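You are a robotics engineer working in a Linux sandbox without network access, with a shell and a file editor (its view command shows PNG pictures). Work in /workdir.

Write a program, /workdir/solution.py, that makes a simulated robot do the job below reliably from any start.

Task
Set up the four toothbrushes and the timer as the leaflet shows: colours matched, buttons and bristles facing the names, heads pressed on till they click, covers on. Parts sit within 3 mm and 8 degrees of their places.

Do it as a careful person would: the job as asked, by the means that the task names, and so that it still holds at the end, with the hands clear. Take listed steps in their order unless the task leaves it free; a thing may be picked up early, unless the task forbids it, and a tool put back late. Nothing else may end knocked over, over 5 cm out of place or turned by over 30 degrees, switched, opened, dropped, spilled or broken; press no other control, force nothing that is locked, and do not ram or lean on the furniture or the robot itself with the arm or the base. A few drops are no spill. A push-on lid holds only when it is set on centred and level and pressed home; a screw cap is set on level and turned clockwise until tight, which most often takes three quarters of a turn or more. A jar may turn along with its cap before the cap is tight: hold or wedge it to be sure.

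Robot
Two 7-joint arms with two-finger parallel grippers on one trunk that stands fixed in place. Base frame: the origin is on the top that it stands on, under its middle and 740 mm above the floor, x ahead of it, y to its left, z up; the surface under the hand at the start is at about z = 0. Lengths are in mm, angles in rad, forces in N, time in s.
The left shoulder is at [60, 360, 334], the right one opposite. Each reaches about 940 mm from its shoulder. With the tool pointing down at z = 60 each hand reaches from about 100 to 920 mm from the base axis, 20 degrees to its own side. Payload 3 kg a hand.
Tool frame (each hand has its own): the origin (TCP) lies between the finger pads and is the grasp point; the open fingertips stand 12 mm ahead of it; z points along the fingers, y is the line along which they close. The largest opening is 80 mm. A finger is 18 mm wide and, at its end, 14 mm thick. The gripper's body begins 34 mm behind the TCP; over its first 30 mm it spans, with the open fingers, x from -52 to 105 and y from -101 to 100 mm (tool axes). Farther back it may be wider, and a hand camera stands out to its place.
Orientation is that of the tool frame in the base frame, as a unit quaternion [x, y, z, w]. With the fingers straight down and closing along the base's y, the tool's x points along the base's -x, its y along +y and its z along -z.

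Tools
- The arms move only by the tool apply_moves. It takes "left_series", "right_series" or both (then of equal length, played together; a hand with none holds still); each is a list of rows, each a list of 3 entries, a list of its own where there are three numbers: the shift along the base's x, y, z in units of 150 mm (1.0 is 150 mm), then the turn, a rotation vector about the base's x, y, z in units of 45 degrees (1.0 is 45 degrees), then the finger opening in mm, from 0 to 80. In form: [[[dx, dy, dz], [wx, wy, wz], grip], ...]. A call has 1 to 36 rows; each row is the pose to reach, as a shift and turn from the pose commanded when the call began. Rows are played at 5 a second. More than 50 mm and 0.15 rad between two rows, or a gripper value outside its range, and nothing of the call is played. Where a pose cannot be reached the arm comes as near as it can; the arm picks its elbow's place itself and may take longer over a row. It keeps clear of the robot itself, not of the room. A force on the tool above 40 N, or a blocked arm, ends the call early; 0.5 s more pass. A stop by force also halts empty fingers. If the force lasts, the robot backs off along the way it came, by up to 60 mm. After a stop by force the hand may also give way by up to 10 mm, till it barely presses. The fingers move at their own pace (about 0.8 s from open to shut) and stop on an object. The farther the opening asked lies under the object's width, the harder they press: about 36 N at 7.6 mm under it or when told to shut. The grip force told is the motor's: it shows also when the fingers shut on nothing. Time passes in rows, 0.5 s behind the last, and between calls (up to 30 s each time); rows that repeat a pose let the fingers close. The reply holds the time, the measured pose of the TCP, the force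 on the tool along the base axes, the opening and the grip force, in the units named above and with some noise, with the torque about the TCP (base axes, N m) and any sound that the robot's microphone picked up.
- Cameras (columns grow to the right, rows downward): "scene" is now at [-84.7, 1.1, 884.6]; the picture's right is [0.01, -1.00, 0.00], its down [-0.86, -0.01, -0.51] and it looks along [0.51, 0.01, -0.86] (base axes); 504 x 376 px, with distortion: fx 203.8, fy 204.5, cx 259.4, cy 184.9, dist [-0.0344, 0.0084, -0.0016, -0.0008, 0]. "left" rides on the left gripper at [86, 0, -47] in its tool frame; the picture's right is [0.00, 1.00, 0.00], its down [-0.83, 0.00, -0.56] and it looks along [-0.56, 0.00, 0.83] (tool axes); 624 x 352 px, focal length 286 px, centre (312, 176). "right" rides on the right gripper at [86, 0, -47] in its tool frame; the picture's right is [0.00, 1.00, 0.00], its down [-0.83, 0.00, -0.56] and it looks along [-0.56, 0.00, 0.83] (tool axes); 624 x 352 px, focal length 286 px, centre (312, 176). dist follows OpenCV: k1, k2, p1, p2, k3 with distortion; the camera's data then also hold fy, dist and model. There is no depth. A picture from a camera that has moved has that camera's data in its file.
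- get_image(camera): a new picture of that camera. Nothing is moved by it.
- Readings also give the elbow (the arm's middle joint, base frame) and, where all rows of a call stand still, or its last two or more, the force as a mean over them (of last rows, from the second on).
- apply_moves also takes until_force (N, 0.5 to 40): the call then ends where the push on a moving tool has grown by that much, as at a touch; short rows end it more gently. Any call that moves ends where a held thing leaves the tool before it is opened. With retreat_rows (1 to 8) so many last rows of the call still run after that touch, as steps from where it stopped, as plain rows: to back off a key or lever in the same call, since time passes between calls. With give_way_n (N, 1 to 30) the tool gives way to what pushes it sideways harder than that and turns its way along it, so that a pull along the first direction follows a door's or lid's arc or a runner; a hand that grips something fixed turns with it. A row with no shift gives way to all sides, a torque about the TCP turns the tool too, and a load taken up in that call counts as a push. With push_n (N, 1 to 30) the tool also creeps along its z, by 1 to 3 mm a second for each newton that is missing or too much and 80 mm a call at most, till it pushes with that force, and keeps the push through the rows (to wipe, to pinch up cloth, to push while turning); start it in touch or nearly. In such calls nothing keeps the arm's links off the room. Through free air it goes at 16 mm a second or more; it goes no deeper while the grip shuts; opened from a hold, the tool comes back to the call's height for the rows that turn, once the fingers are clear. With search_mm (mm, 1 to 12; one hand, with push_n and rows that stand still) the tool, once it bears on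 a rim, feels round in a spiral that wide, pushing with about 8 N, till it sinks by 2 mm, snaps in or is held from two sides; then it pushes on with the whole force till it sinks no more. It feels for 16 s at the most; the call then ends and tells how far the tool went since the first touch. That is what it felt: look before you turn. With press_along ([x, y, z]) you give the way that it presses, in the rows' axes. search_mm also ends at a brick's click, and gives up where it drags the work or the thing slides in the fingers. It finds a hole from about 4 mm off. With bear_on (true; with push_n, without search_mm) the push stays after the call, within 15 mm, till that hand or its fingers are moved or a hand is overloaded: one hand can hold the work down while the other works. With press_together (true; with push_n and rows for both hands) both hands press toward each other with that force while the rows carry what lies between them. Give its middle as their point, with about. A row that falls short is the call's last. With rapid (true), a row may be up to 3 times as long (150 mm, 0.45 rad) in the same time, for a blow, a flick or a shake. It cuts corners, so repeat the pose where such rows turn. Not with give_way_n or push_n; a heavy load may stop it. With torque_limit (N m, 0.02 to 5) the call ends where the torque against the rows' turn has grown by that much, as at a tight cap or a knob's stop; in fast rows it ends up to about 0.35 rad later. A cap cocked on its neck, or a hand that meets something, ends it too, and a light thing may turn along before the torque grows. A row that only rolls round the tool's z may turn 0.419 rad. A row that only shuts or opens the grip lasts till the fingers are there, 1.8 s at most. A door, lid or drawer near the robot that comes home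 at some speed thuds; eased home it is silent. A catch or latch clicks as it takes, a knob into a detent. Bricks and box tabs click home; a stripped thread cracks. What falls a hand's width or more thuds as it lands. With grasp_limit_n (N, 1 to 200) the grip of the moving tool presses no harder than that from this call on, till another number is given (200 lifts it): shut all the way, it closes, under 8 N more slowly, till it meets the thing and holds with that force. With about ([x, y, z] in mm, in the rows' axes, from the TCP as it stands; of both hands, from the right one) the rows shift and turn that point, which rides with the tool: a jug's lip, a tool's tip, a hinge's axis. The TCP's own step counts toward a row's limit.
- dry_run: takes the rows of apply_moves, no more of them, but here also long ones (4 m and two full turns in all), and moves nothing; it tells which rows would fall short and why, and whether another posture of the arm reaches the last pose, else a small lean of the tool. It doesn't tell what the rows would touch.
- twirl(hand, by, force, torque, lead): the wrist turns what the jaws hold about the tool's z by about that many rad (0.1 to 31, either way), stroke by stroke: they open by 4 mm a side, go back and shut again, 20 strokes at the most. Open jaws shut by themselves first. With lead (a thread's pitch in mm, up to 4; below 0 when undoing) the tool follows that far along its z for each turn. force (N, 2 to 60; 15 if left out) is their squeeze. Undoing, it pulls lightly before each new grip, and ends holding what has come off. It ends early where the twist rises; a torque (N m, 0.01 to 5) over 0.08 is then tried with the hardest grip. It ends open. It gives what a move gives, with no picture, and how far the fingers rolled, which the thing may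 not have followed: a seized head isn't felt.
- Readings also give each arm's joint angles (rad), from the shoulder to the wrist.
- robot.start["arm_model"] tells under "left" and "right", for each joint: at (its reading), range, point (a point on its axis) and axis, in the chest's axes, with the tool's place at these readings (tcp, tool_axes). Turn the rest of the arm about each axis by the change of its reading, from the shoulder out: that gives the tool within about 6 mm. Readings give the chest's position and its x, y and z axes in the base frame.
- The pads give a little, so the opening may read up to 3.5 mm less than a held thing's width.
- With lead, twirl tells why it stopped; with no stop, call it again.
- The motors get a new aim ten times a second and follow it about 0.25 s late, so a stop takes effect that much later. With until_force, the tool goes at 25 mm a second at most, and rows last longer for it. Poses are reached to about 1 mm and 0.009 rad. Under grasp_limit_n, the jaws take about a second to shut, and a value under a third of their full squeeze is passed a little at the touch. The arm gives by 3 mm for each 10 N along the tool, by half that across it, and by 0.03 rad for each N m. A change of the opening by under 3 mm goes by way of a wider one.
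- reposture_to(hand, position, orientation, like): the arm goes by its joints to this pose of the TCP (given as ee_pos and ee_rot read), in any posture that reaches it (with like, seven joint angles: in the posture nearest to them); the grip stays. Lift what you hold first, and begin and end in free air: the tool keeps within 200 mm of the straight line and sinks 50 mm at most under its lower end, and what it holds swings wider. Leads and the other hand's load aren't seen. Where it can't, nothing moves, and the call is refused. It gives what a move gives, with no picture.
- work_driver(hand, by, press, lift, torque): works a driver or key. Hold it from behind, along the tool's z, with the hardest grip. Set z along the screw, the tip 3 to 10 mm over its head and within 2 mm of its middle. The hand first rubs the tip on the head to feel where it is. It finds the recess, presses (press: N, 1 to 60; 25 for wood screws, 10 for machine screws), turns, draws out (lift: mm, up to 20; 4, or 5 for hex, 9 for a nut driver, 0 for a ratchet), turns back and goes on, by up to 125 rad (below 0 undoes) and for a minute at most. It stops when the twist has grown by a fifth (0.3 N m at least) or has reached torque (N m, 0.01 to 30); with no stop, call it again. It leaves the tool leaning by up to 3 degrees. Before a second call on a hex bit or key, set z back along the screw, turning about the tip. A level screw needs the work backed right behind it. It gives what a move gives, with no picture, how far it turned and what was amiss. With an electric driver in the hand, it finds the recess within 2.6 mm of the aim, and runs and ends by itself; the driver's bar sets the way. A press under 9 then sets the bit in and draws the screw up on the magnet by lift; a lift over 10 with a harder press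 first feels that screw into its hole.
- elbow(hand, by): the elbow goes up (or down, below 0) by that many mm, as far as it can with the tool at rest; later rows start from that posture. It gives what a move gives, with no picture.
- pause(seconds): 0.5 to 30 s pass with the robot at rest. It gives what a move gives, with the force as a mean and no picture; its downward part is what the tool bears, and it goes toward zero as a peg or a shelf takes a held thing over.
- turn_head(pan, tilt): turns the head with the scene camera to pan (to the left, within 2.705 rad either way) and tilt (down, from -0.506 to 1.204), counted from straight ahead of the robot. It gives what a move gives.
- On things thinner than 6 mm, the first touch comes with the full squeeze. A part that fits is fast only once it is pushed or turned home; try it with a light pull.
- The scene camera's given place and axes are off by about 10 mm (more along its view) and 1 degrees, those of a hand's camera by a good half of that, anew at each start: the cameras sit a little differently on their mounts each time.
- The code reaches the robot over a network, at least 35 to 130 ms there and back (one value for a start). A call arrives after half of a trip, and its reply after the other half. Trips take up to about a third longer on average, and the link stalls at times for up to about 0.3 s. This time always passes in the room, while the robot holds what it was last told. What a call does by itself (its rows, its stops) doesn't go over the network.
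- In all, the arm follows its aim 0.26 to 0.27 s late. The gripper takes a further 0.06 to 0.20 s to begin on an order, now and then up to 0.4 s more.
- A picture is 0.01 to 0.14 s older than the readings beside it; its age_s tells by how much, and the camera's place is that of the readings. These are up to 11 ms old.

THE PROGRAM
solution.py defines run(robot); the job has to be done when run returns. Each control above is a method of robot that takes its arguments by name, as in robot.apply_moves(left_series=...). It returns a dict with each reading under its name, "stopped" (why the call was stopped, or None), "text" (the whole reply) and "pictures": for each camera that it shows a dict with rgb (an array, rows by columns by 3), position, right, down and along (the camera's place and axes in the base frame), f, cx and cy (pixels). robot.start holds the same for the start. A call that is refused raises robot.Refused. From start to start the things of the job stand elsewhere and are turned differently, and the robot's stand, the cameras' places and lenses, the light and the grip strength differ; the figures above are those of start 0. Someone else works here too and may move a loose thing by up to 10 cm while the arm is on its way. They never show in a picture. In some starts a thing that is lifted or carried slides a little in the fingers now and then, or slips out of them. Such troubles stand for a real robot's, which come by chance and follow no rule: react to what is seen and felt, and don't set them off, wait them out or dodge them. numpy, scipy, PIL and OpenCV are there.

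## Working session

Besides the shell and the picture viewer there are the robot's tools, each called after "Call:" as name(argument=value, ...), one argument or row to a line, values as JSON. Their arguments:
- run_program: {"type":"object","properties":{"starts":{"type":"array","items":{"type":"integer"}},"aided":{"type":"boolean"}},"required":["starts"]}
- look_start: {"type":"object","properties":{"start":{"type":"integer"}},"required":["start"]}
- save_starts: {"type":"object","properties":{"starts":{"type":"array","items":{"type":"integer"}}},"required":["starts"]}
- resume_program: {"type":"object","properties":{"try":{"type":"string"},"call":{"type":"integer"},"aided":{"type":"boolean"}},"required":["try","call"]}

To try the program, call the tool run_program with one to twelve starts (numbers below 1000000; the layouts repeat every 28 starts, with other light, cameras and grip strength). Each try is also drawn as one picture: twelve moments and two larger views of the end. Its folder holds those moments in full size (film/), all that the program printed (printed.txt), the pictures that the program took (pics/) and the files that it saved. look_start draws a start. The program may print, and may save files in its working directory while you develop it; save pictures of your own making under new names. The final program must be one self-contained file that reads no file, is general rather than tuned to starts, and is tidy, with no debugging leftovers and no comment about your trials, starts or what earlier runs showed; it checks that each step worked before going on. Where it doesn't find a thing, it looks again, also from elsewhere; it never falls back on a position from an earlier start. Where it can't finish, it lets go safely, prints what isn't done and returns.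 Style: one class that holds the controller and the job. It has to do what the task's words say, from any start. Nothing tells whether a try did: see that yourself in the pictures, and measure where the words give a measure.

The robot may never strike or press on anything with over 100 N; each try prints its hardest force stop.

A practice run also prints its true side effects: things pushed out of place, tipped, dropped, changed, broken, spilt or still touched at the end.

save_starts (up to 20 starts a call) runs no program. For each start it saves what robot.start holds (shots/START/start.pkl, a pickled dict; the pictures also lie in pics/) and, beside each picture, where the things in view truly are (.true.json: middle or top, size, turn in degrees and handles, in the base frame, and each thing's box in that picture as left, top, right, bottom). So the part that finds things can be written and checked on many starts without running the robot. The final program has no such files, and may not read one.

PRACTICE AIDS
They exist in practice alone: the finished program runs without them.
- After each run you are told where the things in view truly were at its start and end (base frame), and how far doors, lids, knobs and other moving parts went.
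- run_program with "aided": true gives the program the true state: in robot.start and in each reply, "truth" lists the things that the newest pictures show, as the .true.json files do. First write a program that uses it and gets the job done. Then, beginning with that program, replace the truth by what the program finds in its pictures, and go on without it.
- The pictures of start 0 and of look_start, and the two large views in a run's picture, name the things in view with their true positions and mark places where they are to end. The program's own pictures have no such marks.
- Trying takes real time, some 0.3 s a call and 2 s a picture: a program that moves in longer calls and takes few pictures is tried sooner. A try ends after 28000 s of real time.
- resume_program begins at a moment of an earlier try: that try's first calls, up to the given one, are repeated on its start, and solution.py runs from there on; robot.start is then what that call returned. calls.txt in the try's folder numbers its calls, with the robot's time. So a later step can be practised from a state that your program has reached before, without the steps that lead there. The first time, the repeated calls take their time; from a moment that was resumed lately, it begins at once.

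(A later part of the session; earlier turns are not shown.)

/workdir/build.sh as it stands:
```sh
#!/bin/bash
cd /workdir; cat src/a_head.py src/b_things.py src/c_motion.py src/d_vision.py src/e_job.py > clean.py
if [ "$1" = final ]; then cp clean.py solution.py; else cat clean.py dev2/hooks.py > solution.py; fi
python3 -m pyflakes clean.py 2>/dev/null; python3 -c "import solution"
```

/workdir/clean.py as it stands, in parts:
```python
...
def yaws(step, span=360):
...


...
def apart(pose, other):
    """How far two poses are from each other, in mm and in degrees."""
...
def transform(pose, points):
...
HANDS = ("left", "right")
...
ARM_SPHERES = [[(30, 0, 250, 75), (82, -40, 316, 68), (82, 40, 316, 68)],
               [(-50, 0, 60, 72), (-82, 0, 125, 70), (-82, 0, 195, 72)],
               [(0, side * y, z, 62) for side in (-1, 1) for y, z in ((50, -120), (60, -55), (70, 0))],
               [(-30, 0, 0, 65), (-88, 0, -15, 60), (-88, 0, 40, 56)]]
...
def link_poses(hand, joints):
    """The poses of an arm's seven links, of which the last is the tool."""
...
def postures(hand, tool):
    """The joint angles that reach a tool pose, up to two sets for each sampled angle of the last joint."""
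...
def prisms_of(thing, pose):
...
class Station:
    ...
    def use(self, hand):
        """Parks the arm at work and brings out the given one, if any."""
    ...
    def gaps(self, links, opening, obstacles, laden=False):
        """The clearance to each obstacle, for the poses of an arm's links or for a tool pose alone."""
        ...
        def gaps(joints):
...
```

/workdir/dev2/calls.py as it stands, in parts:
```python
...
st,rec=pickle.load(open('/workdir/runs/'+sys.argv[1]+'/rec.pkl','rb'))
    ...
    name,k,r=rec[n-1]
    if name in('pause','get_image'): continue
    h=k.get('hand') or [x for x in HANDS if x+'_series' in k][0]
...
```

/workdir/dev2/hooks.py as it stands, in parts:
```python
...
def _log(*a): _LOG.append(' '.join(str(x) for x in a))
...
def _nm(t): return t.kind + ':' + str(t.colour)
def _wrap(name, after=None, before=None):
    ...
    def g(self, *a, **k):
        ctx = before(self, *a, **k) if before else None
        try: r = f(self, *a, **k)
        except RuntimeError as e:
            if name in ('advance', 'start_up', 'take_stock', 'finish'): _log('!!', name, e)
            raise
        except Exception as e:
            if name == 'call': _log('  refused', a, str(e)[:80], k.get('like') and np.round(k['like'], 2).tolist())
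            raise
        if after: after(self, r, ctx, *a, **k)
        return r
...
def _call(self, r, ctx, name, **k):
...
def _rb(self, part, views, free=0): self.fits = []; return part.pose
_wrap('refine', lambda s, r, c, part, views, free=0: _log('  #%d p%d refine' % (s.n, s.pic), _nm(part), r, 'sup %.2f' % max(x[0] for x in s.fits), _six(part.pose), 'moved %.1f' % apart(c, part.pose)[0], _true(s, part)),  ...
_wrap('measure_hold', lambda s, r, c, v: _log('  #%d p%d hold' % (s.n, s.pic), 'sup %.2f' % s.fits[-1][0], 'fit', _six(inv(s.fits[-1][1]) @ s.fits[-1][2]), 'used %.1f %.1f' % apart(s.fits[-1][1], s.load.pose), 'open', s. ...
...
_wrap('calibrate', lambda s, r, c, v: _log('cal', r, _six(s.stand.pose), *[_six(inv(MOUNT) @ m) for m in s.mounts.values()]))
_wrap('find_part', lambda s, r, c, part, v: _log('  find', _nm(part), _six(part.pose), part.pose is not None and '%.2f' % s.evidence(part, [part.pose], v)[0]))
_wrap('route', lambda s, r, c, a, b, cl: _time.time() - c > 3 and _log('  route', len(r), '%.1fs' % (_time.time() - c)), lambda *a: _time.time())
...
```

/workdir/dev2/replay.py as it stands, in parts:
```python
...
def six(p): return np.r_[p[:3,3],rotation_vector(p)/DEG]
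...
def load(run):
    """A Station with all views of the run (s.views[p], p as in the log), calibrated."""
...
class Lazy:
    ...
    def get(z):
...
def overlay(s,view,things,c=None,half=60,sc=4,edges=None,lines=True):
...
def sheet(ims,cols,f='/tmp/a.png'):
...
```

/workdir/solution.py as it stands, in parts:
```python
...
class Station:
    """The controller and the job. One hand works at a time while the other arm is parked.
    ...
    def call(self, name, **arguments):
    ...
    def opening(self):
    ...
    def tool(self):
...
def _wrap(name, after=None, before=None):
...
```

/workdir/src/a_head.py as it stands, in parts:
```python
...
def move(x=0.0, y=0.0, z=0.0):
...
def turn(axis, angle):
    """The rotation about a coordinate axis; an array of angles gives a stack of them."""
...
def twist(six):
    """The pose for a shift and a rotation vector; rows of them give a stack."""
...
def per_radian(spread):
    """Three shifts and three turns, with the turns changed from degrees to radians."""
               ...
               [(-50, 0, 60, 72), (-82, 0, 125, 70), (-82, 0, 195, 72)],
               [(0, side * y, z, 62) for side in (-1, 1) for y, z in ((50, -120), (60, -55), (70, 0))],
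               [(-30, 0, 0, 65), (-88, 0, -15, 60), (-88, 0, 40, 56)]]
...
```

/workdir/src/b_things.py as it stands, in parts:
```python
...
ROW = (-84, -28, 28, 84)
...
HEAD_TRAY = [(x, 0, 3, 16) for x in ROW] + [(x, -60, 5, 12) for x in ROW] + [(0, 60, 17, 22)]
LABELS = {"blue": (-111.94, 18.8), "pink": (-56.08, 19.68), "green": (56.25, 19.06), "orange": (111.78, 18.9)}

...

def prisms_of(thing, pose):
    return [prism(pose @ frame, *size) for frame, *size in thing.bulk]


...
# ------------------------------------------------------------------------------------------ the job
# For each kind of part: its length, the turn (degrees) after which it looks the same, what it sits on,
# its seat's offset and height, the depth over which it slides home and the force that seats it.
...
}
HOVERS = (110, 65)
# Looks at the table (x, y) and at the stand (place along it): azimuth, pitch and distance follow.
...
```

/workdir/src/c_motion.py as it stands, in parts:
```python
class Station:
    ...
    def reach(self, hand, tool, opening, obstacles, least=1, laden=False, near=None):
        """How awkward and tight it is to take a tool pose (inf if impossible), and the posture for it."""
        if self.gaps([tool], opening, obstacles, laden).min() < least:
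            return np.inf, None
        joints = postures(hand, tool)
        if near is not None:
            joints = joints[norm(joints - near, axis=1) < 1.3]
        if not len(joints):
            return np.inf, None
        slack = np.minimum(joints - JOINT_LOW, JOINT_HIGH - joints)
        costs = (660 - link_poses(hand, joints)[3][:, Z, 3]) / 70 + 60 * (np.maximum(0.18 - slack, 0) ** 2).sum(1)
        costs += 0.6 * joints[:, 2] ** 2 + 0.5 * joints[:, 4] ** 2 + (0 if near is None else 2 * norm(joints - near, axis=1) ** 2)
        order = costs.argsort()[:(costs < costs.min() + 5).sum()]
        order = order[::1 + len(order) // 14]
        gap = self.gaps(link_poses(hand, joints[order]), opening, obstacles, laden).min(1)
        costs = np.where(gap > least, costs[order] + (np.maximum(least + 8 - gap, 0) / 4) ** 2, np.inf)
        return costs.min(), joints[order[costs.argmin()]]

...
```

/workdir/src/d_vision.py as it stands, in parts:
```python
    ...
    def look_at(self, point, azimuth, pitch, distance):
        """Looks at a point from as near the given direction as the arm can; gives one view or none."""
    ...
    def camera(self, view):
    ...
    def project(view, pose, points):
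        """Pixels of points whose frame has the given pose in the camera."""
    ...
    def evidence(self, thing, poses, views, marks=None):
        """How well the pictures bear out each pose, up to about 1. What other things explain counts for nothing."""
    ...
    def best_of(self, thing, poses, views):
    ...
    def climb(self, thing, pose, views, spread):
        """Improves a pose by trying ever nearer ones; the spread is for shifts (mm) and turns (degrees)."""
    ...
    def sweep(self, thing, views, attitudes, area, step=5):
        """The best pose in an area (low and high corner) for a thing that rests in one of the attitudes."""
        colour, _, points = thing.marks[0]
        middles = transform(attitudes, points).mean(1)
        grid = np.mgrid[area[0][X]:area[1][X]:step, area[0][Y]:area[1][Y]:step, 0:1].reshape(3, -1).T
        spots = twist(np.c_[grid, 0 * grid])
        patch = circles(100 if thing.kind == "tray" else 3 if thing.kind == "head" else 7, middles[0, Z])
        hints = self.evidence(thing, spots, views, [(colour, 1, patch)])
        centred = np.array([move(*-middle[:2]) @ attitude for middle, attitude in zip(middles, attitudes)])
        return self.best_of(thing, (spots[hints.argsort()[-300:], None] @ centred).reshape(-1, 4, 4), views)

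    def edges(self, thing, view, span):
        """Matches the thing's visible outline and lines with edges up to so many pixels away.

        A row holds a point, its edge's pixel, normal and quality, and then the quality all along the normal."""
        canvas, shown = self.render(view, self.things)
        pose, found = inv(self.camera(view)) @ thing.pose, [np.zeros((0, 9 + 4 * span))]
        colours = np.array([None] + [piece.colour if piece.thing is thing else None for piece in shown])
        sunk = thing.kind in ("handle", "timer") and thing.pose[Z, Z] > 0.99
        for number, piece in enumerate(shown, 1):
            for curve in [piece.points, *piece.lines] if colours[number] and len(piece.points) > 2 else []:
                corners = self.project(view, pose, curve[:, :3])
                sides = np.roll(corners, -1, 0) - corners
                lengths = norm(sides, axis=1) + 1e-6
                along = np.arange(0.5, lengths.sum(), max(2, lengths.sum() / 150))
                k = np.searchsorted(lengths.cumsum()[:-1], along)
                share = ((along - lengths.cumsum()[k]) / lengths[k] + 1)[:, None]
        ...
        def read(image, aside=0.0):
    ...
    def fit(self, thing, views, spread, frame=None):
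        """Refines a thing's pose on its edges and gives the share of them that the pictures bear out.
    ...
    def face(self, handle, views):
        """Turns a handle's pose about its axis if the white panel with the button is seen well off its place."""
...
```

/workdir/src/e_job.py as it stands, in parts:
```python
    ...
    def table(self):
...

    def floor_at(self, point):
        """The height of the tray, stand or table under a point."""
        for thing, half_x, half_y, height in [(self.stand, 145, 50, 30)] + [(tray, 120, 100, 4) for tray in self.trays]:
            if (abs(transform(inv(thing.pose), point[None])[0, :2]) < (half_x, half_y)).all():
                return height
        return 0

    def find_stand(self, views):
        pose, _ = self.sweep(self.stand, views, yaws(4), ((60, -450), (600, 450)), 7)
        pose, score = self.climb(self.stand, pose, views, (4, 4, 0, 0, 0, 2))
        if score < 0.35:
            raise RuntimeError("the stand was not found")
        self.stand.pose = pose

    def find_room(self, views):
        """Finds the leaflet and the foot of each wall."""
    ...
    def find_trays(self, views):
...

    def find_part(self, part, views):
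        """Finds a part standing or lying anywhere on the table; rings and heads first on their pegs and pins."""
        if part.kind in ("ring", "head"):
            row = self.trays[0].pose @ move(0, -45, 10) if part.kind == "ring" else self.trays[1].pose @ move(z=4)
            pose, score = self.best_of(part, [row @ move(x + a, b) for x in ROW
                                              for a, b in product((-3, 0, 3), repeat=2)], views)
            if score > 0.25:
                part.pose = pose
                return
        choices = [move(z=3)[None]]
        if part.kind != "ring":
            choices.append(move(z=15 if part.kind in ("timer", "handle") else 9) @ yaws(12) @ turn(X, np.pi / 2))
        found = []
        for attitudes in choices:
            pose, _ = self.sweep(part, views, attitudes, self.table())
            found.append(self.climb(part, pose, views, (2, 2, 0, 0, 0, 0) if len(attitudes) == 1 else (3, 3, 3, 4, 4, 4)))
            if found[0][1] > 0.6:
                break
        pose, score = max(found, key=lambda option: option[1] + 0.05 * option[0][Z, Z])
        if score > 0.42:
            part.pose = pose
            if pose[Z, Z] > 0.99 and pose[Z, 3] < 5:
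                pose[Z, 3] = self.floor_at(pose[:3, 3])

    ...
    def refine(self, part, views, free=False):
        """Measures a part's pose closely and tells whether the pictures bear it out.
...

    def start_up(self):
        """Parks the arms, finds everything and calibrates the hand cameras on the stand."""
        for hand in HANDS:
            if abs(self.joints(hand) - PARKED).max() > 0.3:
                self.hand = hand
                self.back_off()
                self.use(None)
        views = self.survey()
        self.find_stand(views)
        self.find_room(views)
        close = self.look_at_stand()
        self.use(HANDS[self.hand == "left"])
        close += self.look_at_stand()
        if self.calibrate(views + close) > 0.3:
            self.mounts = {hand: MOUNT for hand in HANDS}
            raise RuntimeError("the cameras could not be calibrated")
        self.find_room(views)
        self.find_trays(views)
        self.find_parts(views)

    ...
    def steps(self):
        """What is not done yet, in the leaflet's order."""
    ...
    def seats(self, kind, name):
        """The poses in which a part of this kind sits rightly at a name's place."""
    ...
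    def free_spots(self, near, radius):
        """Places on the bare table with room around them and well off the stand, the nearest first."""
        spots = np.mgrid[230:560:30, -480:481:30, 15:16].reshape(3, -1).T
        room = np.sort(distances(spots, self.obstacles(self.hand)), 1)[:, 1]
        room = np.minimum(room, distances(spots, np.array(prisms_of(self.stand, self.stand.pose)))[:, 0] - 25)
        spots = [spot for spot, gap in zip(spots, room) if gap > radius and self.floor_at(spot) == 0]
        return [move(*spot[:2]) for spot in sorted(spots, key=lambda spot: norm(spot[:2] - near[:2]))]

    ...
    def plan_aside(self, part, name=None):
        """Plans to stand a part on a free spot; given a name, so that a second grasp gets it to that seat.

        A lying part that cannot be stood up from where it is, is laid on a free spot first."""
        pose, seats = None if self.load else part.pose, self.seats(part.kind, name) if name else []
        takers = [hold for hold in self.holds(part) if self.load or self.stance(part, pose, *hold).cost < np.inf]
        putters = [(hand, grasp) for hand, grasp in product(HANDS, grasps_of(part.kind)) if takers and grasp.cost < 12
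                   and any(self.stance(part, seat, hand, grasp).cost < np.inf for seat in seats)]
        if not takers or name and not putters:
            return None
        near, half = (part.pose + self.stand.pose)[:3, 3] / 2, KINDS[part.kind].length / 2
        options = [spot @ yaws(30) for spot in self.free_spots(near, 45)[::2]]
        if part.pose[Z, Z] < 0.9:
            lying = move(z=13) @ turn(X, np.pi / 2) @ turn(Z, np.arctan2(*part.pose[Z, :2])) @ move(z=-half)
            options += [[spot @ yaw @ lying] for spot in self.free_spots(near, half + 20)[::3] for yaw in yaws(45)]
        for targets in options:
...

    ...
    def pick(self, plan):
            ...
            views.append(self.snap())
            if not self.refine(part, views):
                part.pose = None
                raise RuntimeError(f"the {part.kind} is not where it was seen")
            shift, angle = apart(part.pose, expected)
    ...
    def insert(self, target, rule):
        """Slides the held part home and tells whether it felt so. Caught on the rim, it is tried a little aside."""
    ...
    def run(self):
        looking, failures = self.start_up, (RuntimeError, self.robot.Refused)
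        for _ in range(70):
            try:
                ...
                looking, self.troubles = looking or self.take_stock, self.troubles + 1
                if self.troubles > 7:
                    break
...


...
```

```bash
cd /workdir; python3 dev2/calls.py 021_start30 753 764 300 | cut -c1-420 | sed "s/right joints allow a turn about the tool's z of: \[[^]]*\]//"; grep -h "leant" -r runs/*/printed.txt | head -3; cat > /tmp/t.py <<'E'
import sys; sys.path.insert(0,'/workdir/dev2')
from replay import *
s=load('021_start30'); v=[x.get() for x in s.views[1:11]]; s.find_room(v); print(six(s.leaflet.pose),[w.pose[:2,3] for w in s.walls])
q=np.array(s.rec[761][2]['right_joint angles']); L=link_poses('right',q)
for k,g in zip(range(2,6),ARM_SPHERES): print(k,transform(L[k],np.array(g)[:,:3]).round().tolist())
print(s.gaps(L,27,np.array(prisms_of(s.leaflet,s.leaflet.pose))), L[6][:3,:3])
E
python3 /tmp/t.py; python3 - <<'E'
from PIL import Image
import glob
fs=sorted(glob.glob('/workdir/runs/021_start30/film/*')); print([f.split('/')[-1] for f in fs])
E
```

```text
753 repos r None [426.6, -140.2, 133.9] [ 0.64  0.03 -0.09  2.64  0.    0.46 -1.82] F1 
754 apply r [0. 0. 0.] [426.6, -140.1, 134.1] [ 0.63  0.04 -0.09  2.64  0.01  0.47 -1.83] F1 
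[517.47 -35.56   0.     0.     0.   -87.52] [array([390., 575.]), array([ 390., -725.]), array([ 745., -400.])]
2 [[141.0, -306.0, 566.0], [219.0, -303.0, 616.0], [177.0, -236.0, 615.0]]
3 [[253.0, -236.0, 570.0], [293.0, -212.0, 515.0], [308.0, -203.0, 447.0]]
4 [[348.0, -239.0, 381.0], [367.0, -240.0, 318.0], [384.0, -242.0, 264.0], [300.0, -151.0, 381.0], [310.0, -134.0, 318.0], [317.0, -119.0, 265.0]]
5 [[377.0, -166.0, 265.0], [427.0, -138.0, 281.0], [428.0, -138.0, 226.0]]
[ 42.13 117.89] [[ 0.71 -0.7   0.01]
 [-0.7  -0.71  0.01]
 [ 0.   -0.02 -1.  ]]
['00_0s.png', '01_40s.png', '02_85s.png', '03_142s.png', '04_202s.png', '05_305s.png', '06_421s.png', '07_586s.png', '08_808s.png', '09_944s.png', '10_1110s.png', '11_1283s.png']Traceback (most recent call last):
  File "/workdir/dev2/calls.py", line 11, in <module>
    print(n,name[:5],h[0],rows and (np.array(rows[-1][0])*150).round(1),r[h+'_ee_pos'],np.array(r[h+'_joint angles']),'F%.0f'%norm(r[h+'_wrist_force']),' '.join(extra)[:int(sys.argv[4]) if len(sys.argv)>4 else 130])
                                                                        ~^^^^^^^^^^^^^
KeyError: 'right_ee_pos'
```

```bash
cd /workdir; sed -i "s/if name in('pause','get_image')/if name in('pause','get_image','dry_run')/" dev2/calls.py; python3 dev2/calls.py 021_start30 756 764 400 | cut -c1-480 | sed "s/right joints allow a turn about the tool's z of: \[[^]]*\]//"; python3 - <<'E'
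import pickle
st,rec=pickle.load(open('/workdir/runs/021_start30/rec.pkl','rb')); print(rec[754][2]['text'][:200])
E
grep -n "cover blue" -A14 runs/021_start30/log.txt | tail -4 | cut -c1-150
```

```text
758 apply r [  0.    0.1 -65.1] [426.8, -140.0, 69.1] [ 0.61  0.24 -0.06  2.62  0.05  0.28 -1.86] F1 
761 apply r [  0.2   0.4 -14.9] [429.2, -137.8, 57.7] [ 0.61  0.28 -0.05  2.61  0.06  0.24 -1.87] F1  the right forearm leant on something, up to 33 N hardest press of base, trunk or arm so far: 33 N
762 apply r [-2.7 -2.1 -3.7] [430.3, -136.6, 58.8] [ 0.61  0.28 -0.05  2.61  0.06  0.24 -1.86] F1  the right forearm leant on something, up to 45 N hardest press of base, trunk or arm so far: 45 N stops so far: 1 stopped in row 1 (right hand): the arm was blocked (forearm on something outside); the commanded pose is now the measured one
763 apply r [0. 0. 0.] [430.1, -136.6, 58.9] [ 0.61  0.28 -0.05  2.62  0.06  0.23 -1.87] F1  the right forearm leant on something, up to 12 N hardest press of base, trunk or arm so far: 45 N stops so far: 1
764 apply r [ 0.  0. 65.] [429.2, -137.8, 122.8] [ 0.61  0.07 -0.07  2.64  0.01  0.41 -1.83] F1  the right forearm leant on something, up to 11 N hardest press of base, trunk or arm so far: 45 N stops so far: 1
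every row is in reach
221-STEP cover pink #751 t=1019
222-  plan ('right', 'pink', np.float64(3.2), '[0.0 0.0 24.0 0.0 -0.0 90.0]') cover 0.9s
223-  #757 p141 refine cover:aqua True sup 0.64 [426.6 -140.0 0.0 0.0 0.0 45.1] moved 0.0 TRUE d[-0.4 -0.   0. ] yaw 45.0
224-  #760 p142 refine cover:aqua True sup 0.65 [426.5 -139.9 0.0 0.0 0.0 45.4] moved 0.2 TRUE d[-0.5  0.1  0. ] yaw 45.0
```

```bash
cd /workdir; cat > dev2/drift.py <<'E'
import sys,pickle,glob,numpy as np; sys.path.insert(0,'/workdir')
from clean import *
np.set_printoptions(suppress=True,precision=2,linewidth=200)
R=[]
for run in sorted(glob.glob('/workdir/runs/'+sys.argv[1])):
    st,rec=pickle.load(open(run+'/rec.pkl','rb'))[:2]; q0=None; low=None
    for n,(name,k,r) in enumerate(rec,1):
        if name=='reposture_to':
            if low is not None and norm(low[1]-q0)>.1:
                h,q=low[0],low[1]; T=link_poses(h,q)[-1]; J=postures(h,T)
                if len(J):
                    p=J[norm(J-q0,axis=1).argmin()]; a,b=link_poses(h,np.array([p,q]))[3][:,:3,3]; w=[transform(L[4],np.array([[0,70,0],[0,-70,0]])) for L in (link_poses(h,p),link_poses(h,q))]
                    R.append((norm(p-q),norm(a-b),norm(w[0]-w[1],axis=1).max(),run[-8:],low[2],q0,p-q))
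            h=k['hand']; q0=np.array(r[h+'_joint angles']); low=None; z0=r[h+'_ee_pos'][2]
        elif name=='apply_moves' and q0 is not None and r[h+'_ee_pos'][2]<z0: z0=r[h+'_ee_pos'][2]; low=(h,np.array(r[h+'_joint angles']),n)
A=np.array([r[:3] for r in R]); print(len(A),np.percentile(A,[50,90,99],axis=0).T)
for r in sorted(R,key=lambda r:-r[2])[:8]: print('%.2f elbow %.0f wrist %.0f'%r[:3],*r[3:])
E
python3 dev2/drift.py '021*'
```

```text
359 [[ 0.06  0.28  0.66]
 [ 2.31  6.28 11.  ]
 [ 1.04  2.81  7.07]]
0.29 elbow 14 wrist 9 _start30 419 [-0.02 -0.24 -0.01  2.94  0.26  0.67  0.45] [-0.2   0.    0.16  0.01 -0.11 -0.03  0.08]
0.12 elbow 4 wrist 9 _start57 148 [ 1.37  0.12 -0.57  2.63 -0.48  0.25 -1.87] [-0.02 -0.    0.   -0.01 -0.1   0.    0.08]
0.22 elbow 11 wrist 7 start119 753 [-0.31 -0.21  0.05  2.89 -0.19  0.69 -0.37] [ 0.14  0.   -0.12  0.01  0.09 -0.02 -0.06]
0.21 elbow 11 wrist 7 start119 401 [-0.31 -0.21 -0.04  2.9   0.16  0.7  -2.84] [-0.14  0.    0.11  0.01 -0.09 -0.01  0.06]
0.17 elbow 11 wrist 7 start177 911 [-0.32 -0.04  0.36  2.68  0.33  0.7   0.56] [ 0.1  -0.01 -0.08 -0.    0.09  0.01 -0.06]
0.10 elbow 5 wrist 6 start177 785 [-0.58 -0.1  -0.09  2.81 -0.02  0.43 -2.71] [-0.03 -0.    0.02  0.   -0.07 -0.    0.06]
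0.17 elbow 10 wrist 6 start177 506 [ 0.59 -0.12 -0.06  2.79  0.01  0.73 -3.09] [ 0.11  0.   -0.09 -0.    0.08  0.   -0.05]
0.09 elbow 4 wrist 6 start119 660 [ 0.03 -0.16  0.05  2.87  0.02  0.43 -0.72] [ 0.03 -0.   -0.01  0.    0.07 -0.   -0.05]
```

```bash
cd /workdir; python3 - <<'E'
def sub(p,a,b):
    s=open(p).read(); assert s.count(a)==1,(p,a); open(p,'w').write(s.replace(a,b))
sub('src/c_motion.py','''        if near is not None:
            joints = joints[norm(joints - near, axis=1) < 1.3]
''','''        if near is not None:
            change = norm(joints - near, axis=1)
            joints = joints[change <= change.min(initial=1.3)]
''')
sub('src/c_motion.py',''' + (0 if near is None else 2 * norm(joints - near, axis=1) ** 2)''','')
sub('src/c_motion.py','''        """How awkward and tight it is to take a tool pose (inf if impossible), and the posture for it."""''','''        """How awkward and tight it is to take a tool pose (inf if impossible), and the posture for it.

        Given a posture near by, it is the one that a straight move from there leads to."""''')
sub('src/a_head.py','(0, side * y, z, 62)','(0, side * y, z, 65)')
E
./build.sh; cd dev2; cat > sup.py <<'E'
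from replay import *
import re
from collections import defaultdict
R=defaultdict(list); rng=np.random.default_rng(0)
for run in sys.argv[1:]:
    s=load(run); s.stand.pose=None
    for w in s.walls: w.pose=None
    for l in s.log:
        m=re.match(r'\s+#\d+ p(\d+) refine (\w+):(\w+) (\w+) sup (\S+) \[(.*?)\].*TRUE d\[(.*?)\]',l)
        if not m or int(m[1])<=18: continue
        pose=twist(per_radian([float(x) for x in m[6].split()])); d=norm([float(x) for x in m[7].split()])
        if pose[2,3]>11 or pose[2,2]<.99 or 7<pose[2,3]<9 or (d>3 and m[2]!='head'): continue
        part=[p for p in s.parts if (p.kind,p.colour)==(m[2],m[3])][0]; L=s.views[int(m[1])]; v=L.get(); L.v=None
        part.pose=pose; a=s.fit(part,[v],(0,)*6); e=s.evidence(part,[pose],[v])[0]
        part.pose=move(*(turn(Z,rng.uniform(0,7))@move(28))[:3,3])@pose; s.refine(part,[v]); b=s.fit(part,[v],(0,)*6); f=s.evidence(part,[part.pose],[v])[0]
        R[m[2]].append((a,b,e,f)); part.pose=None
pickle.dump(R,open('/tmp/sup_'+sys.argv[1],'wb'))
E
(python3 sup.py 021_start57 021_start30 021_start60 021_start177 & python3 sup.py 021_start89 021_start119 021_start235 021_start42; wait); python3 - <<'E'
import pickle,numpy as np
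np.set_printoptions(suppress=True,precision=2,linewidth=200)
A,B=[pickle.load(open('/tmp/sup_021_start'+n,'rb')) for n in('57','89')]
for k in A:
    v=np.array(A[k]+B[k]); print(k,len(v),'present low',np.sort(v[:,0])[:4],'absent high',np.sort(v[:,1])[-4:],'| evid',np.sort(v[:,2])[:3],np.sort(v[:,3])[-3:])
E
```

```text
cover 77 present low [0.   0.35 0.49 0.51] absent high [0.12 0.13 0.14 0.24] | evid [0.   0.44 0.44] [0.06 0.23 0.33]
handle 69 present low [0.   0.   0.58 0.64] absent high [0.22 0.23 0.23 0.24] | evid [0.   0.02 0.22] [0.22 0.23 0.28]
ring 64 present low [0.59 0.59 0.6  0.63] absent high [0.15 0.16 0.16 0.18] | evid [0.33 0.33 0.42] [0.16 0.16 0.19]
head 80 present low [0.   0.   0.   0.28] absent high [0.24 0.24 0.29 0.32] | evid [-0.05 -0.04 -0.03] [0.28 0.3  0.36]
timer 14 present low [0.74 0.74 0.75 0.75] absent high [0.07 0.08 0.1  0.12] | evid [0.35 0.37 0.38] [-0.03 -0.03 -0.03]
```

```bash
cd /workdir/dev2; python3 - <<'E'
import pickle,numpy as np
np.set_printoptions(suppress=True,precision=2,linewidth=200)
A,B=[pickle.load(open('/tmp/sup_021_start'+n,'rb')) for n in('57','89')]
v=np.array(A['head']+B['head']); print(np.sort(v[:,0])[:24]); print(np.sort(v[:,1])[-14:])
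E
cat > /tmp/t.py <<'E'
import sys; sys.path.insert(0,'/workdir/dev2')
from replay import *
s=load('021_start57'); part=[p for p in s.parts if p.kind=='head'][0]; ims=[]
for p,six_ in ((110,[323.5,-423,4,0,0,-90]),(121,[323.5,-423,4,0,0,-90]),(132,[323.4,-311,4,0,0,-90])):
    part.pose=twist(per_radian(six_)); v=s.views[p].get(); e=s.edges(part,v,2)
    ims+=[overlay(s,v,[part],half=42,sc=5,lines=False),overlay(s,v,[part],half=42,sc=5,edges=e)]
sheet(ims[::2]+ims[1::2],3)
E
python3 /tmp/t.py
```

```text
[0.   0.   0.   0.28 0.28 0.32 0.33 0.33 0.34 0.36 0.38 0.39 0.39 0.39 0.4  0.41 0.41 0.42 0.42 0.43 0.44 0.44 0.45 0.45]
[0.21 0.22 0.22 0.22 0.22 0.23 0.23 0.24 0.24 0.24 0.24 0.24 0.29 0.32]
```

View /tmp/a.png

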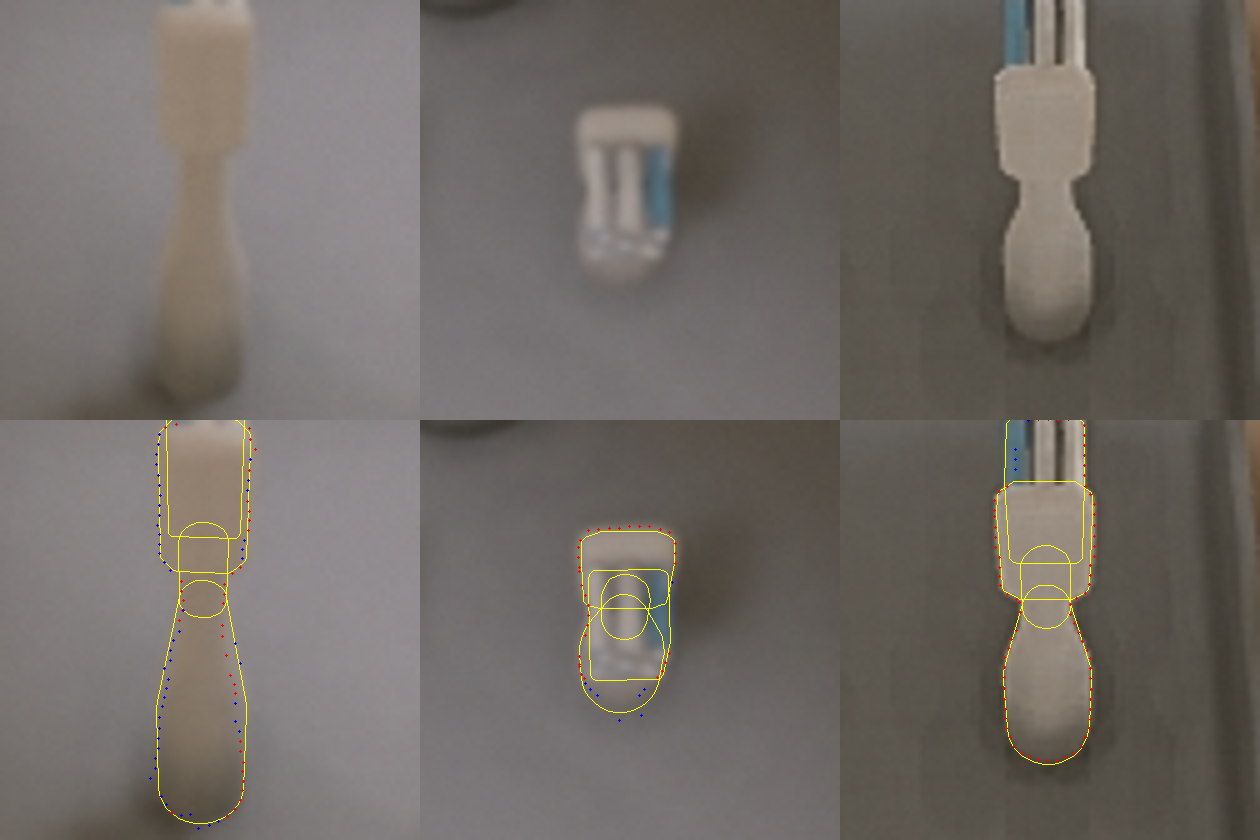

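```bash
cd /workdir; grep -h "find handle" runs/021*/log.txt runs/020*/log.txt | awk '{print $2, $NF}' | sort | awk '{a[$1]=a[$1]" "$2} END{for(k in a)print k,a[k]}'; cat > /tmp/t.py <<'E'
import sys; sys.path.insert(0,'/workdir/dev2')
from replay import *
ims=[]
for run,xy in (('021_start30',(415.3,326)),('021_start177',(398.9,321))):
    s=load(run); v=[x.get() for x in s.views[1:11]]; part=[p for p in s.parts if (p.kind,p.colour)==('handle','pink')][0]; pose=move(*xy,4)
    print([np.round([s.evidence(part,[pose],[w],[m])[0] for m in part.marks],2).tolist() for w in v])
    part.pose=pose
    for w in v:
        px=s.project(w,inv(s.camera(w))@pose,np.array([[0,0,20],[0,0,110.]]))
        if (px>0).all() and (px<[624,352]).all():
            c=px[1].astype(int); print(w.tone[c[1],c[0]],end=' ')
            if len(ims)<10: ims.append(overlay(s,w,[part],half=50,sc=2.5,lines=False))
    print()
sheet(ims,5)
E
python3 /tmp/t.py
```

```text
handle:pink  0.37 0.46 0.49 0.49 0.49 0.50 0.52 0.54 0.55 0.58 0.58 0.59 0.60 0.60 0.60 0.60 0.62 0.62 0.63 0.63
handle:green  0.55 0.57 0.58 0.58 0.58 0.59 0.60 0.60 0.60 0.61 0.61 0.62 0.63 0.63 0.63 0.65 0.66 0.68
handle:blue  0.55 0.59 0.60 0.60 0.60 0.61 0.61 0.61 0.61 0.61 0.62 0.63 0.64 0.65 0.65 0.66 0.67 0.67 0.70
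handle:orange  0.39 0.42 0.43 0.44 0.44 0.45 0.48 0.49 0.49 0.49 0.51 0.52 0.52 0.55 0.57 0.60 0.61 0.62
[[0.45, -0.11], [0.48, -0.11], [0.58, -0.2], [0.4, -0.17], [0.7, -0.21], [0.0, 0.0], [0.0, 0.0], [0.0, 0.0], [0.0, 0.0], [0.0, 0.0]]
[0.16 0.03 0.43] [0.05 0.01 0.55] [0.12 0.14 0.5 ] [0.14 0.17 0.55] [ 0.45 -0.09  0.15] 
[[0.47, -0.15], [0.32, -0.11], [0.62, -0.16], [0.41, -0.09], [0.72, -0.22], [0.0, 0.0], [0.0, 0.0], [0.0, 0.0], [0.0, 0.0], [0.0, -0.16]]
[0.14 0.02 0.5 ] [ 0.02 -0.01  0.43] [0.15 0.16 0.19] [0.11 0.14 0.64] [ 0.43 -0.1   0.19] 
```

View /tmp/a.png

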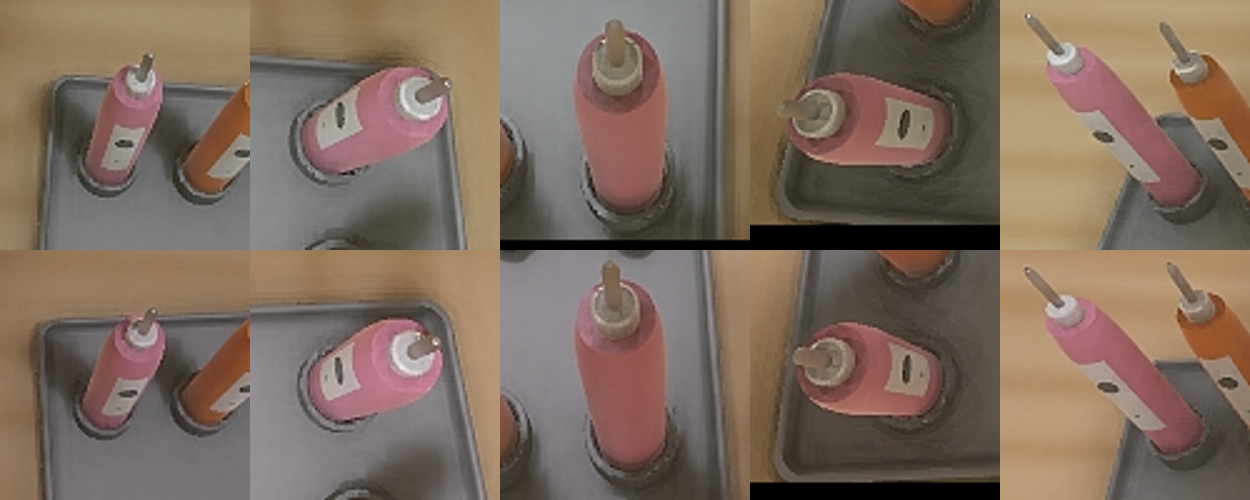

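```bash
cd /workdir; python3 dev2/calls.py 021_start235 132 141 400 | cut -c1-400 | sed "s/left joints allow a turn about the tool's z of: \[[^]]*\]//"; python3 - <<'E'
import pickle
st,rec=pickle.load(open('/workdir/runs/021_start235/rec.pkl','rb'))
for n in range(131,141): r=rec[n][2]; print(n+1,rec[n][0],r.get('t'),r.get('left_opening'),r.get('left_grip_force'),end=' | ')
E
echo; grep -h "hold sup" runs/021*/log.txt runs/020*/log.txt | awk '{for(i=1;i<=NF;i++) if($i=="used" && $(i+1)>2.4) print}' | cut -c1-140
```

```text
132 apply l [-0.7 -0.3  0.5] [416.1, 313.3, 152.7] [ 0.33 -0.14 -0.27  2.74  0.26  0.72  0.7 ] F1 
133 apply l [ -4.6  -6.  -29.7] [411.6, 307.4, 122.3] [ 0.35 -0.05 -0.26  2.75  0.35  0.62  0.63] F1 
134 apply l [-0.1 -0.1  0.7] [411.4, 307.4, 123.1] [ 0.35 -0.05 -0.26  2.75  0.34  0.63  0.64] F1 
135 apply l [0. 0. 0.] [411.4, 307.5, 123.1] [ 0.35 -0.05 -0.26  2.75  0.34  0.63  0.64] F1 
138 apply l [0. 0. 0.] [411.0, 307.2, 232.9] [ 0.28 -0.36 -0.22  2.7   0.16  0.96  0.82] F1 
139 apply l [ 0.  0. 65.] [411.3, 306.6, 297.8] [ 0.26 -0.47 -0.2   2.61  0.13  1.15  0.87] F0 
140 repos l None [390.4, 405.0, 283.4] [-0.04 -0.41 -0.04  2.59 -0.12  1.28 -0.26] F1 
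132 apply_moves 215.9 34.3 0.1 | 133 apply_moves 217.8 34.3 0.0 | 134 apply_moves 218.6 34.3 0.1 | 135 apply_moves 219.6 23.2 28.7 | 136 pause 220.7 23.2 28.3 | 137 get_image None None None | 138 apply_moves 224.9 11.1 0.0 | 139 apply_moves 228.2 11.1 0.0 | 140 reposture_to 230.5 11.1 0.0 | 141 pause 231.6 11.1 0.1 | 
  #271 p50 hold sup 0.58 fit [-0.3 -1.2 -3.7 -0.5 -0.1 -3.3] used 3.9 3.4 open 22.6 TRUE d[-0.3 -0.6 -1.1] yaw -122.0 tilt 1
  #101 p22 hold sup 0.51 fit [3.0 -4.0 -0.5 -2.6 -2.1 0.0] used 5.1 3.4 open 24.2 TRUE d[-0.8  0.9  1.7] yaw -53.0 tilt 4
  #327 p63 hold sup 0.64 fit [-0.7 -1.6 -2.6 -0.5 0.1 6.1] used 3.1 6.1 open 23.2 TRUE d[-0.4  0.5 -0.3] yaw -174.0 tilt 1
  #549 p102 hold sup 0.55 fit [0.1 2.6 -2.7 1.9 -0.1 -0.0] used 3.7 1.9 open 11.4 TRUE d[ 0.3 -0.6 -2.7] yaw 180.0
  #299 p61 hold sup 0.59 fit [-1.0 -1.9 -3.4 -0.7 0.5 8.5] used 4.0 8.6 open 21.4 TRUE d[-0.  -0.5  0.8] yaw 164.0 tilt 1
  #921 p170 hold sup 0.56 fit [-0.0 -1.3 -5.0 -3.5 0.0 -0.0] used 5.2 3.5 open 16.4 TRUE d[ 0.3  0.1 -1.4] yaw 164.0 tilt 3
  #567 p104 hold sup 0.56 fit [0.1 2.1 -2.3 1.6 -0.2 0.0] used 3.1 2 open 11.6 TRUE d[ 0.1  0.7 -3.2] yaw 13.0
  #835 p154 hold sup 0.54 fit [0.3 -0.1 -5.8 -0.0 -1.1 -0.0] used 5.8 1 open 19.6 TRUE d[0.  0.2 0.5] yaw 127.0
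  #267 p50 hold sup 0.62 fit [-0.1 0.1 -4.0 0.2 -0.0 -0.0] used 4.0 1 open 21.4 TRUE d[-0.8 -0.2  0.6] yaw 0.0
  #330 p67 hold sup 0.37 fit [-1.9 3.6 0.2 1.9 1.0 0.0] used 4.1 2 open 23.4 TRUE d[-0.4  0.9  0.2] yaw -171.0 tilt 3
  #814 p140 hold sup 0.44 fit [-0.1 -1.5 4.3 -2.8 0.1 0.0] used 4.5 3 open 16.3 TRUE d[ 0.6 -1.9  4. ] yaw 180.0
  #818 p141 hold sup 0.47 fit [0.2 -1.4 -3.8 -2.5 -0.1 -0.0] used 4.1 3 open 16.3 TRUE d[ 0.5 -0.6  0.5] yaw -180.0 tilt 3
  #103 p22 hold sup 0.60 fit [-0.8 2.2 -2.4 0.9 0.1 0.0] used 3.4 1 open 24.1 TRUE d[-1.   1.  -0.2] yaw 163.0 tilt 1
  #637 p110 hold sup 0.48 fit [-0.0 0.9 -3.0 0.7 0.1 -0.0] used 3.2 1 open 11.2 TRUE d[ 0.9 -0.5  4.1] yaw -118.0 tilt 1
  #640 p111 hold sup 0.67 fit [-0.2 -2.6 -4.3 -2.1 0.1 -0.0] used 5.1 2 open 11.2 TRUE d[ 0.2 -0.3 -0.4] yaw -118.0 tilt 2
  #195 p37 hold sup 0.49 fit [0.3 0.5 -2.8 0.2 -0.2 0.0] used 2.9 4 open 22.6 TRUE d[ 0.1 -0.  -0.3] yaw 44.0 tilt 1
```

```bash
cd /workdir; python3 - <<'E'
def sub(p,a,b):
    s=open(p).read(); assert s.count(a)==1,(p,a); open(p,'w').write(s.replace(a,b))
def between(p,a,b,new):
    s=open(p).read(); i=s.index(a); j=s.index(b,i); open(p,'w').write(s[:i]+new+s[j:])
J='src/e_job.py'
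between(J,'    def floor_at(','    def find_stand(','''    def floor_at(self, points):
        """The height of the tray, stand or table under each point."""
        heights = np.zeros(len(points))
        for thing, half_x, half_y, height in [(self.stand, 145, 50, 30)] + [(tray, 120, 100, 4) for tray in self.trays]:
            heights[(abs(transform(inv(thing.pose), points)[:, :2]) < (half_x, half_y)).all(1)] = height
        return heights

''')
between(J,'    def find_part(','    def start_up(','''    def guesses(self, part, views):
        """Poses for a part with their evidence: in a place made for it, else standing, else lying anywhere."""
        places = [self.seats(*step)[0] for step in self.steps()[:1] if step[0] == part.kind]
        if part.kind in TRAY_ROWS:
            number, y, z = TRAY_ROWS[part.kind]
            places += [self.trays[number].pose @ move(x + a, y + b, z) for x in ROW for a, b in product((-3, 0, 3), repeat=2)]
        if places:
            yield self.best_of(part, places, views)
        pose, _ = self.sweep(part, views, move()[None], self.table())
        yield self.climb(part, pose, views, (2, 2, 0, 0, 0, 0))
        if part.kind != "ring":
            pose, _ = self.sweep(part, views, move(z=KINDS[part.kind].radius) @ yaws(12) @ turn(X, np.pi / 2), self.table())
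            yield self.climb(part, pose, views, (3, 3, 3, 4, 4, 4))

    def find_part(self, part, views):
        """Takes the guess whose outline the pictures bear out best, and tells whether that is beyond doubt."""
        found = [(0.15, None)]
        for part.pose, score in self.guesses(part, views):
            if score > 0.25:
                found.append((self.refine(part, views, is_lying(part)), part.pose))
                if found[-1][0] > KINDS[part.kind].proof and not is_lying(part):
                    return True
        part.pose = max(found, key=lambda option: option[0])[1]
        return False

    def find_parts(self, views):
        for part in [part for part in self.parts if part.pose is None and not self.find_part(part, views)]:
            if part.pose is not None and not self.inspect(part):
                part.pose = None

    def refine(self, part, views, free=False):
        """Measures a part's pose closely and gives the share of its outline that the pictures bear out.

        Its height and slant are kept unless they are set free; then it may also lie the other way round."""
        before, rule, found = part.pose, KINDS[part.kind], []
        spin = {"handle": 4, "head": 10, "cover": 10}.get(part.kind, 0)
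        spread = (3, 3, 3, 4, 4, spin) if free else (3, 3, 0, 0, 0, 4 if is_lying(part) else spin)
        spins = yaws(30 if spin > 4 and not part.seat and (free or not is_lying(part)) else 360, rule.period)
        for ends, spun in product([move(), move(z=rule.length) @ turn(Y, np.pi)][:1 + free], spins):
            part.pose, middle = before @ ends @ spun, before @ ends @ spun @ move(z=rule.length / 2)
            frame = middle if free else move(*middle[:3, 3])
            if part.kind == "handle":
                self.fit(part, views, spread[:5] + (0,), frame)
                self.face(part, views)
            found.append((self.fit(part, views, spread, frame), part.pose))
        support, part.pose = max(found, key=lambda option: option[0])
        part.pose = min(part.pose @ yaws(rule.period), key=lambda pose: apart(pose, before)[1])
        return support

    def confirm(self, part, views, free=False):
        """Measures a part and tells whether it is there. Right where it is expected, a faint outline will do."""
        expected = part.pose
        return self.refine(part, views, free) > (0.17 if apart(part.pose, expected)[0] < 2 else 0.3)

    def inspect(self, part):
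        """Looks at a part from close by and from three sides; tells whether it is there."""
        middle, lying = (part.pose @ move(z=KINDS[part.kind].length / 2))[:3, 3], is_lying(part)
        self.use(HANDS[int(middle[Y] < 0)])
        views = [view for azimuth in (-80, 0, 80) for view in self.look_at(middle, azimuth, 62, 240)]
        if lying and views:
            part.pose, _ = self.climb(part, part.pose, views, (3, 3, 3, 4, 4, 4))
        return bool(views) and self.refine(part, views, lying) > 0.28

''')
sub(J,'''        spots = [spot for spot, gap in zip(spots, room) if gap > radius and self.floor_at(spot) == 0]
''','''        spots = spots[(room > radius) & (self.floor_at(spots) == 0)]
''')
sub(J,'''            if not self.refine(part, views):
                part.pose = None
                raise RuntimeError(f"the {part.kind} is not where it was seen")''','''            if not self.confirm(part, views) or self.fit(part, views[-1:], np.zeros(6)) < 0.15:
                part.pose = None
                raise RuntimeError(f"the {part.kind} is not where it was seen")''')
sub(J,'''        if not self.refine(part, views):
            part.pose = target''','''        if not self.confirm(part, views):
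            part.pose = target''')
sub(J,"        if part.pose[Z, Z] < 0.9:\n            lying = move(z=13) @","        if is_lying(part):\n            lying = move(z=KINDS[part.kind].radius) @")
V='src/d_vision.py'
sub(V,'''        spots = twist(np.c_[grid, 0 * grid])
''','''        if thing.kind in KINDS:
            grid[:, Z] = self.floor_at(grid)
        spots = twist(np.c_[grid, 0 * grid])
''')
sub(V,'''thing.kind in ("handle", "timer") and thing.pose[Z, Z] > 0.99''','''thing.kind in ("handle", "timer") and not is_lying(thing)''')
B='src/b_things.py'
sub(B,'''LABELS = {''','''TRAY_ROWS = {"handle": (0, 45, 4), "ring": (0, -45, 10), "head": (1, 0, 4)}
LABELS = {''')
sub(B,'''def prisms_of(''','''def is_lying(thing):
    return bool(thing.pose[Z, Z] < 0.98)


def prisms_of(''')
between(B,'# For each kind of part','HOVERS =','''# For each kind of part: its length and radius, the turn (degrees) after which it looks the same, the share
# of its outline that proves it, what it sits on, its seat's offset and height, the depth over which it slides
# home and the force that seats it. A hold is its height, its spins about the axis, the width there and its cost.
ANY_SPIN = range(0, 360, 15)
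KINDS = {
    "timer": Record(length=94, radius=13, period=15, proof=0.45, base="stand", offset=0, height=8, depth=22, force=7,
                    holds=[(86, ANY_SPIN, 25, 0)] + [(z, ANY_SPIN, 24.5, 8) for z in (60, 38, 18)]),
    "handle": Record(length=148, radius=13, period=360, proof=0.45, base="stand", offset=0, height=8, depth=22, force=7,
                     holds=[(119, range(45, 136, 15), 23.5, 0), (119, range(150, 391, 15), 23.5, 3),
                            (100, ANY_SPIN, 25, 5), (65, ANY_SPIN, 25, 9)]),
    "ring": Record(length=8, radius=10, period=15, proof=0.45, base="handle", offset=0, height=126, depth=8, force=5,
                   holds=[(14, ANY_SPIN, 20, 0)]),
    "head": Record(length=80, radius=7, period=360, proof=0.28, base="handle", offset=0, height=134, depth=22, force=22,
                   holds=[(70, (90, 270), 11.5, 0), (18, ANY_SPIN, 13, 12)]),
    "cover": Record(length=30, radius=9, period=180, proof=0.5, base="head", offset=-3, height=186, depth=28, force=5,
                    holds=[(z, (spin, spin + 180), width, cost) for z, cost in ((24, 0), (31, 2.5))
                           for spin, width in ((90, 16.2), (0, 19.2))]),
}
''')
H='dev2/hooks.py'
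sub(H,'''        except RuntimeError as e:
''','''        except RuntimeError as e:
            if name == 'call': _call(self, dict(self.state), None, *a, **k); _log('  #%d slip' % self.n, self.state['text'][-200:].replace('\\n', ' | '))
''')
sub(H,"_nm(part), r, 'sup %.2f'","_nm(part), 'T', 'sup %.2f'")
sub(H,"_log('  find', _nm(part), _six","_log('  find', _nm(part), r, _six")
E
./build.sh; cat > /tmp/t.py <<'E'
import sys; sys.path.insert(0,'/workdir/dev2')
from replay import *
for run in sys.argv[1:]:
    s=load(run); v=[x.get() for x in s.views[1:11]]; s.find_room(v); s.find_trays(v); t0=time.time(); out=[]
    T=[t for L in s.views[1:19] for t in L.truth or [] if 'centre' in t]
    for p in s.parts:
        r=s.find_part(p,v)
        if p.pose is None: out.append(p.kind+' NONE'); continue
        c=(p.pose@move(z=KINDS[p.kind].length/2))[:3,3]; d=min([norm(c-t['centre']) for t in T if t['name'].endswith(p.kind)]+[999]); sup=s.fit(p,v,np.zeros(6))
        if not r or d>2.6 or sup<KINDS[p.kind].proof+.06: out.append('%s %s d%.0f s%.2f'%(p.kind,r,d,sup))
    print(run,'%.0fs'%(time.time()-t0),out,flush=True)
E
(python3 /tmp/t.py 021_start30 021_start177 021_start57 021_start60 021_start89 >/tmp/o1 2>&1 & python3 /tmp/t.py 021_start119 021_start148 021_start206 021_start235 021_start42 > /tmp/o2 2>&1; wait; cat /tmp/o1 /tmp/o2)
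```

```text
021_start30 49s []
021_start177 46s ['cover True d0 s0.52']
021_start57 57s ['timer False d1 s0.64', 'cover False d1 s0.47', 'cover True d0 s0.56']
021_start60 53s ['head True d56 s0.56', 'head True d3 s0.47']
021_start89 51s []
021_start119 49s ['head True d3 s0.50', 'head True d3 s0.48']
021_start148 44s []
021_start206 46s []
021_start235 55s []
021_start42 52s []
```

```bash
cd /workdir; sed -i 's/for _ in range(70):/for _ in range(90):/; s/self.troubles > 7/self.troubles > 11/' src/e_job.py; cat > dev2/drops.py <<'E'

# ---- simulated drops
def _drop(self, phase):
    if not hasattr(self, 'drops'):
        rng = np.random.default_rng(int(abs(self.robot.start['left_ee_pos'][0] * 10 + self.robot.start['pictures']['scene']['position'][1] * 100)))
        self.drops = {k: rng.choice(['low', 'lift', 'way', 'over'], p=[.2, .3, .25, .25]) for k in rng.choice(list(KINDS), 3, replace=False, p=[.14, .2, .2, .23, .23])}
        self.skip = {k: 0 if k == 'timer' else rng.integers(3) for k in KINDS}
    if self.load and self.drops.get(self.load.kind) == phase and sum(p.kind == self.load.kind and bool(p.seat) for p in self.parts) >= self.skip[self.load.kind]:
        del self.drops[self.load.kind]; _log('DROP', _nm(self.load), phase, self.tool()[:3, 3])
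        for g in (self.opening() + 8, 0): r = self.robot.apply_moves(**{self.hand + '_series': [[[0, 0, 0], [0, 0, 0], g]] * 3})
        self.call('pause', seconds=.5)
_glide = Station.glide
def _g(self, goal, *a, **k):
    if self.load and not getattr(self, 'lifted', 0):
        self.lifted = 1
        if getattr(self, 'drops', None) is None: _drop(self, '')
        if self.drops.get(self.load.kind) == 'low': _glide(self, move(z=25) @ self.tool()); _drop(self, 'low')
        r = _glide(self, goal, *a, **k); _drop(self, 'lift'); return r
    if not self.load: self.lifted = 0
    return _glide(self, goal, *a, **k)
Station.glide = _g
_leg = Station.leg
def _l(self, a, b):
    if self.load and self.drops.get(self.load.kind) == 'way' and norm(a[:6] - b[:6]) > .3: _leg(self, a, (a + b) / 2); _drop(self, 'way'); a = (a + b) / 2
    return _leg(self, a, b)
Station.leg = _l
_wrap('insert', None, lambda s, *a: _drop(s, 'over'))
E
./build.sh; cat dev2/drops.py >> solution.py; python3 -c "import solution"; ./pl 1 14 3 9 22 12
```

```text
1 cor17> til22> tir18 77s
3 col22 33s
14 cor18 cor19> 47s
9 her4> her20 48s
```

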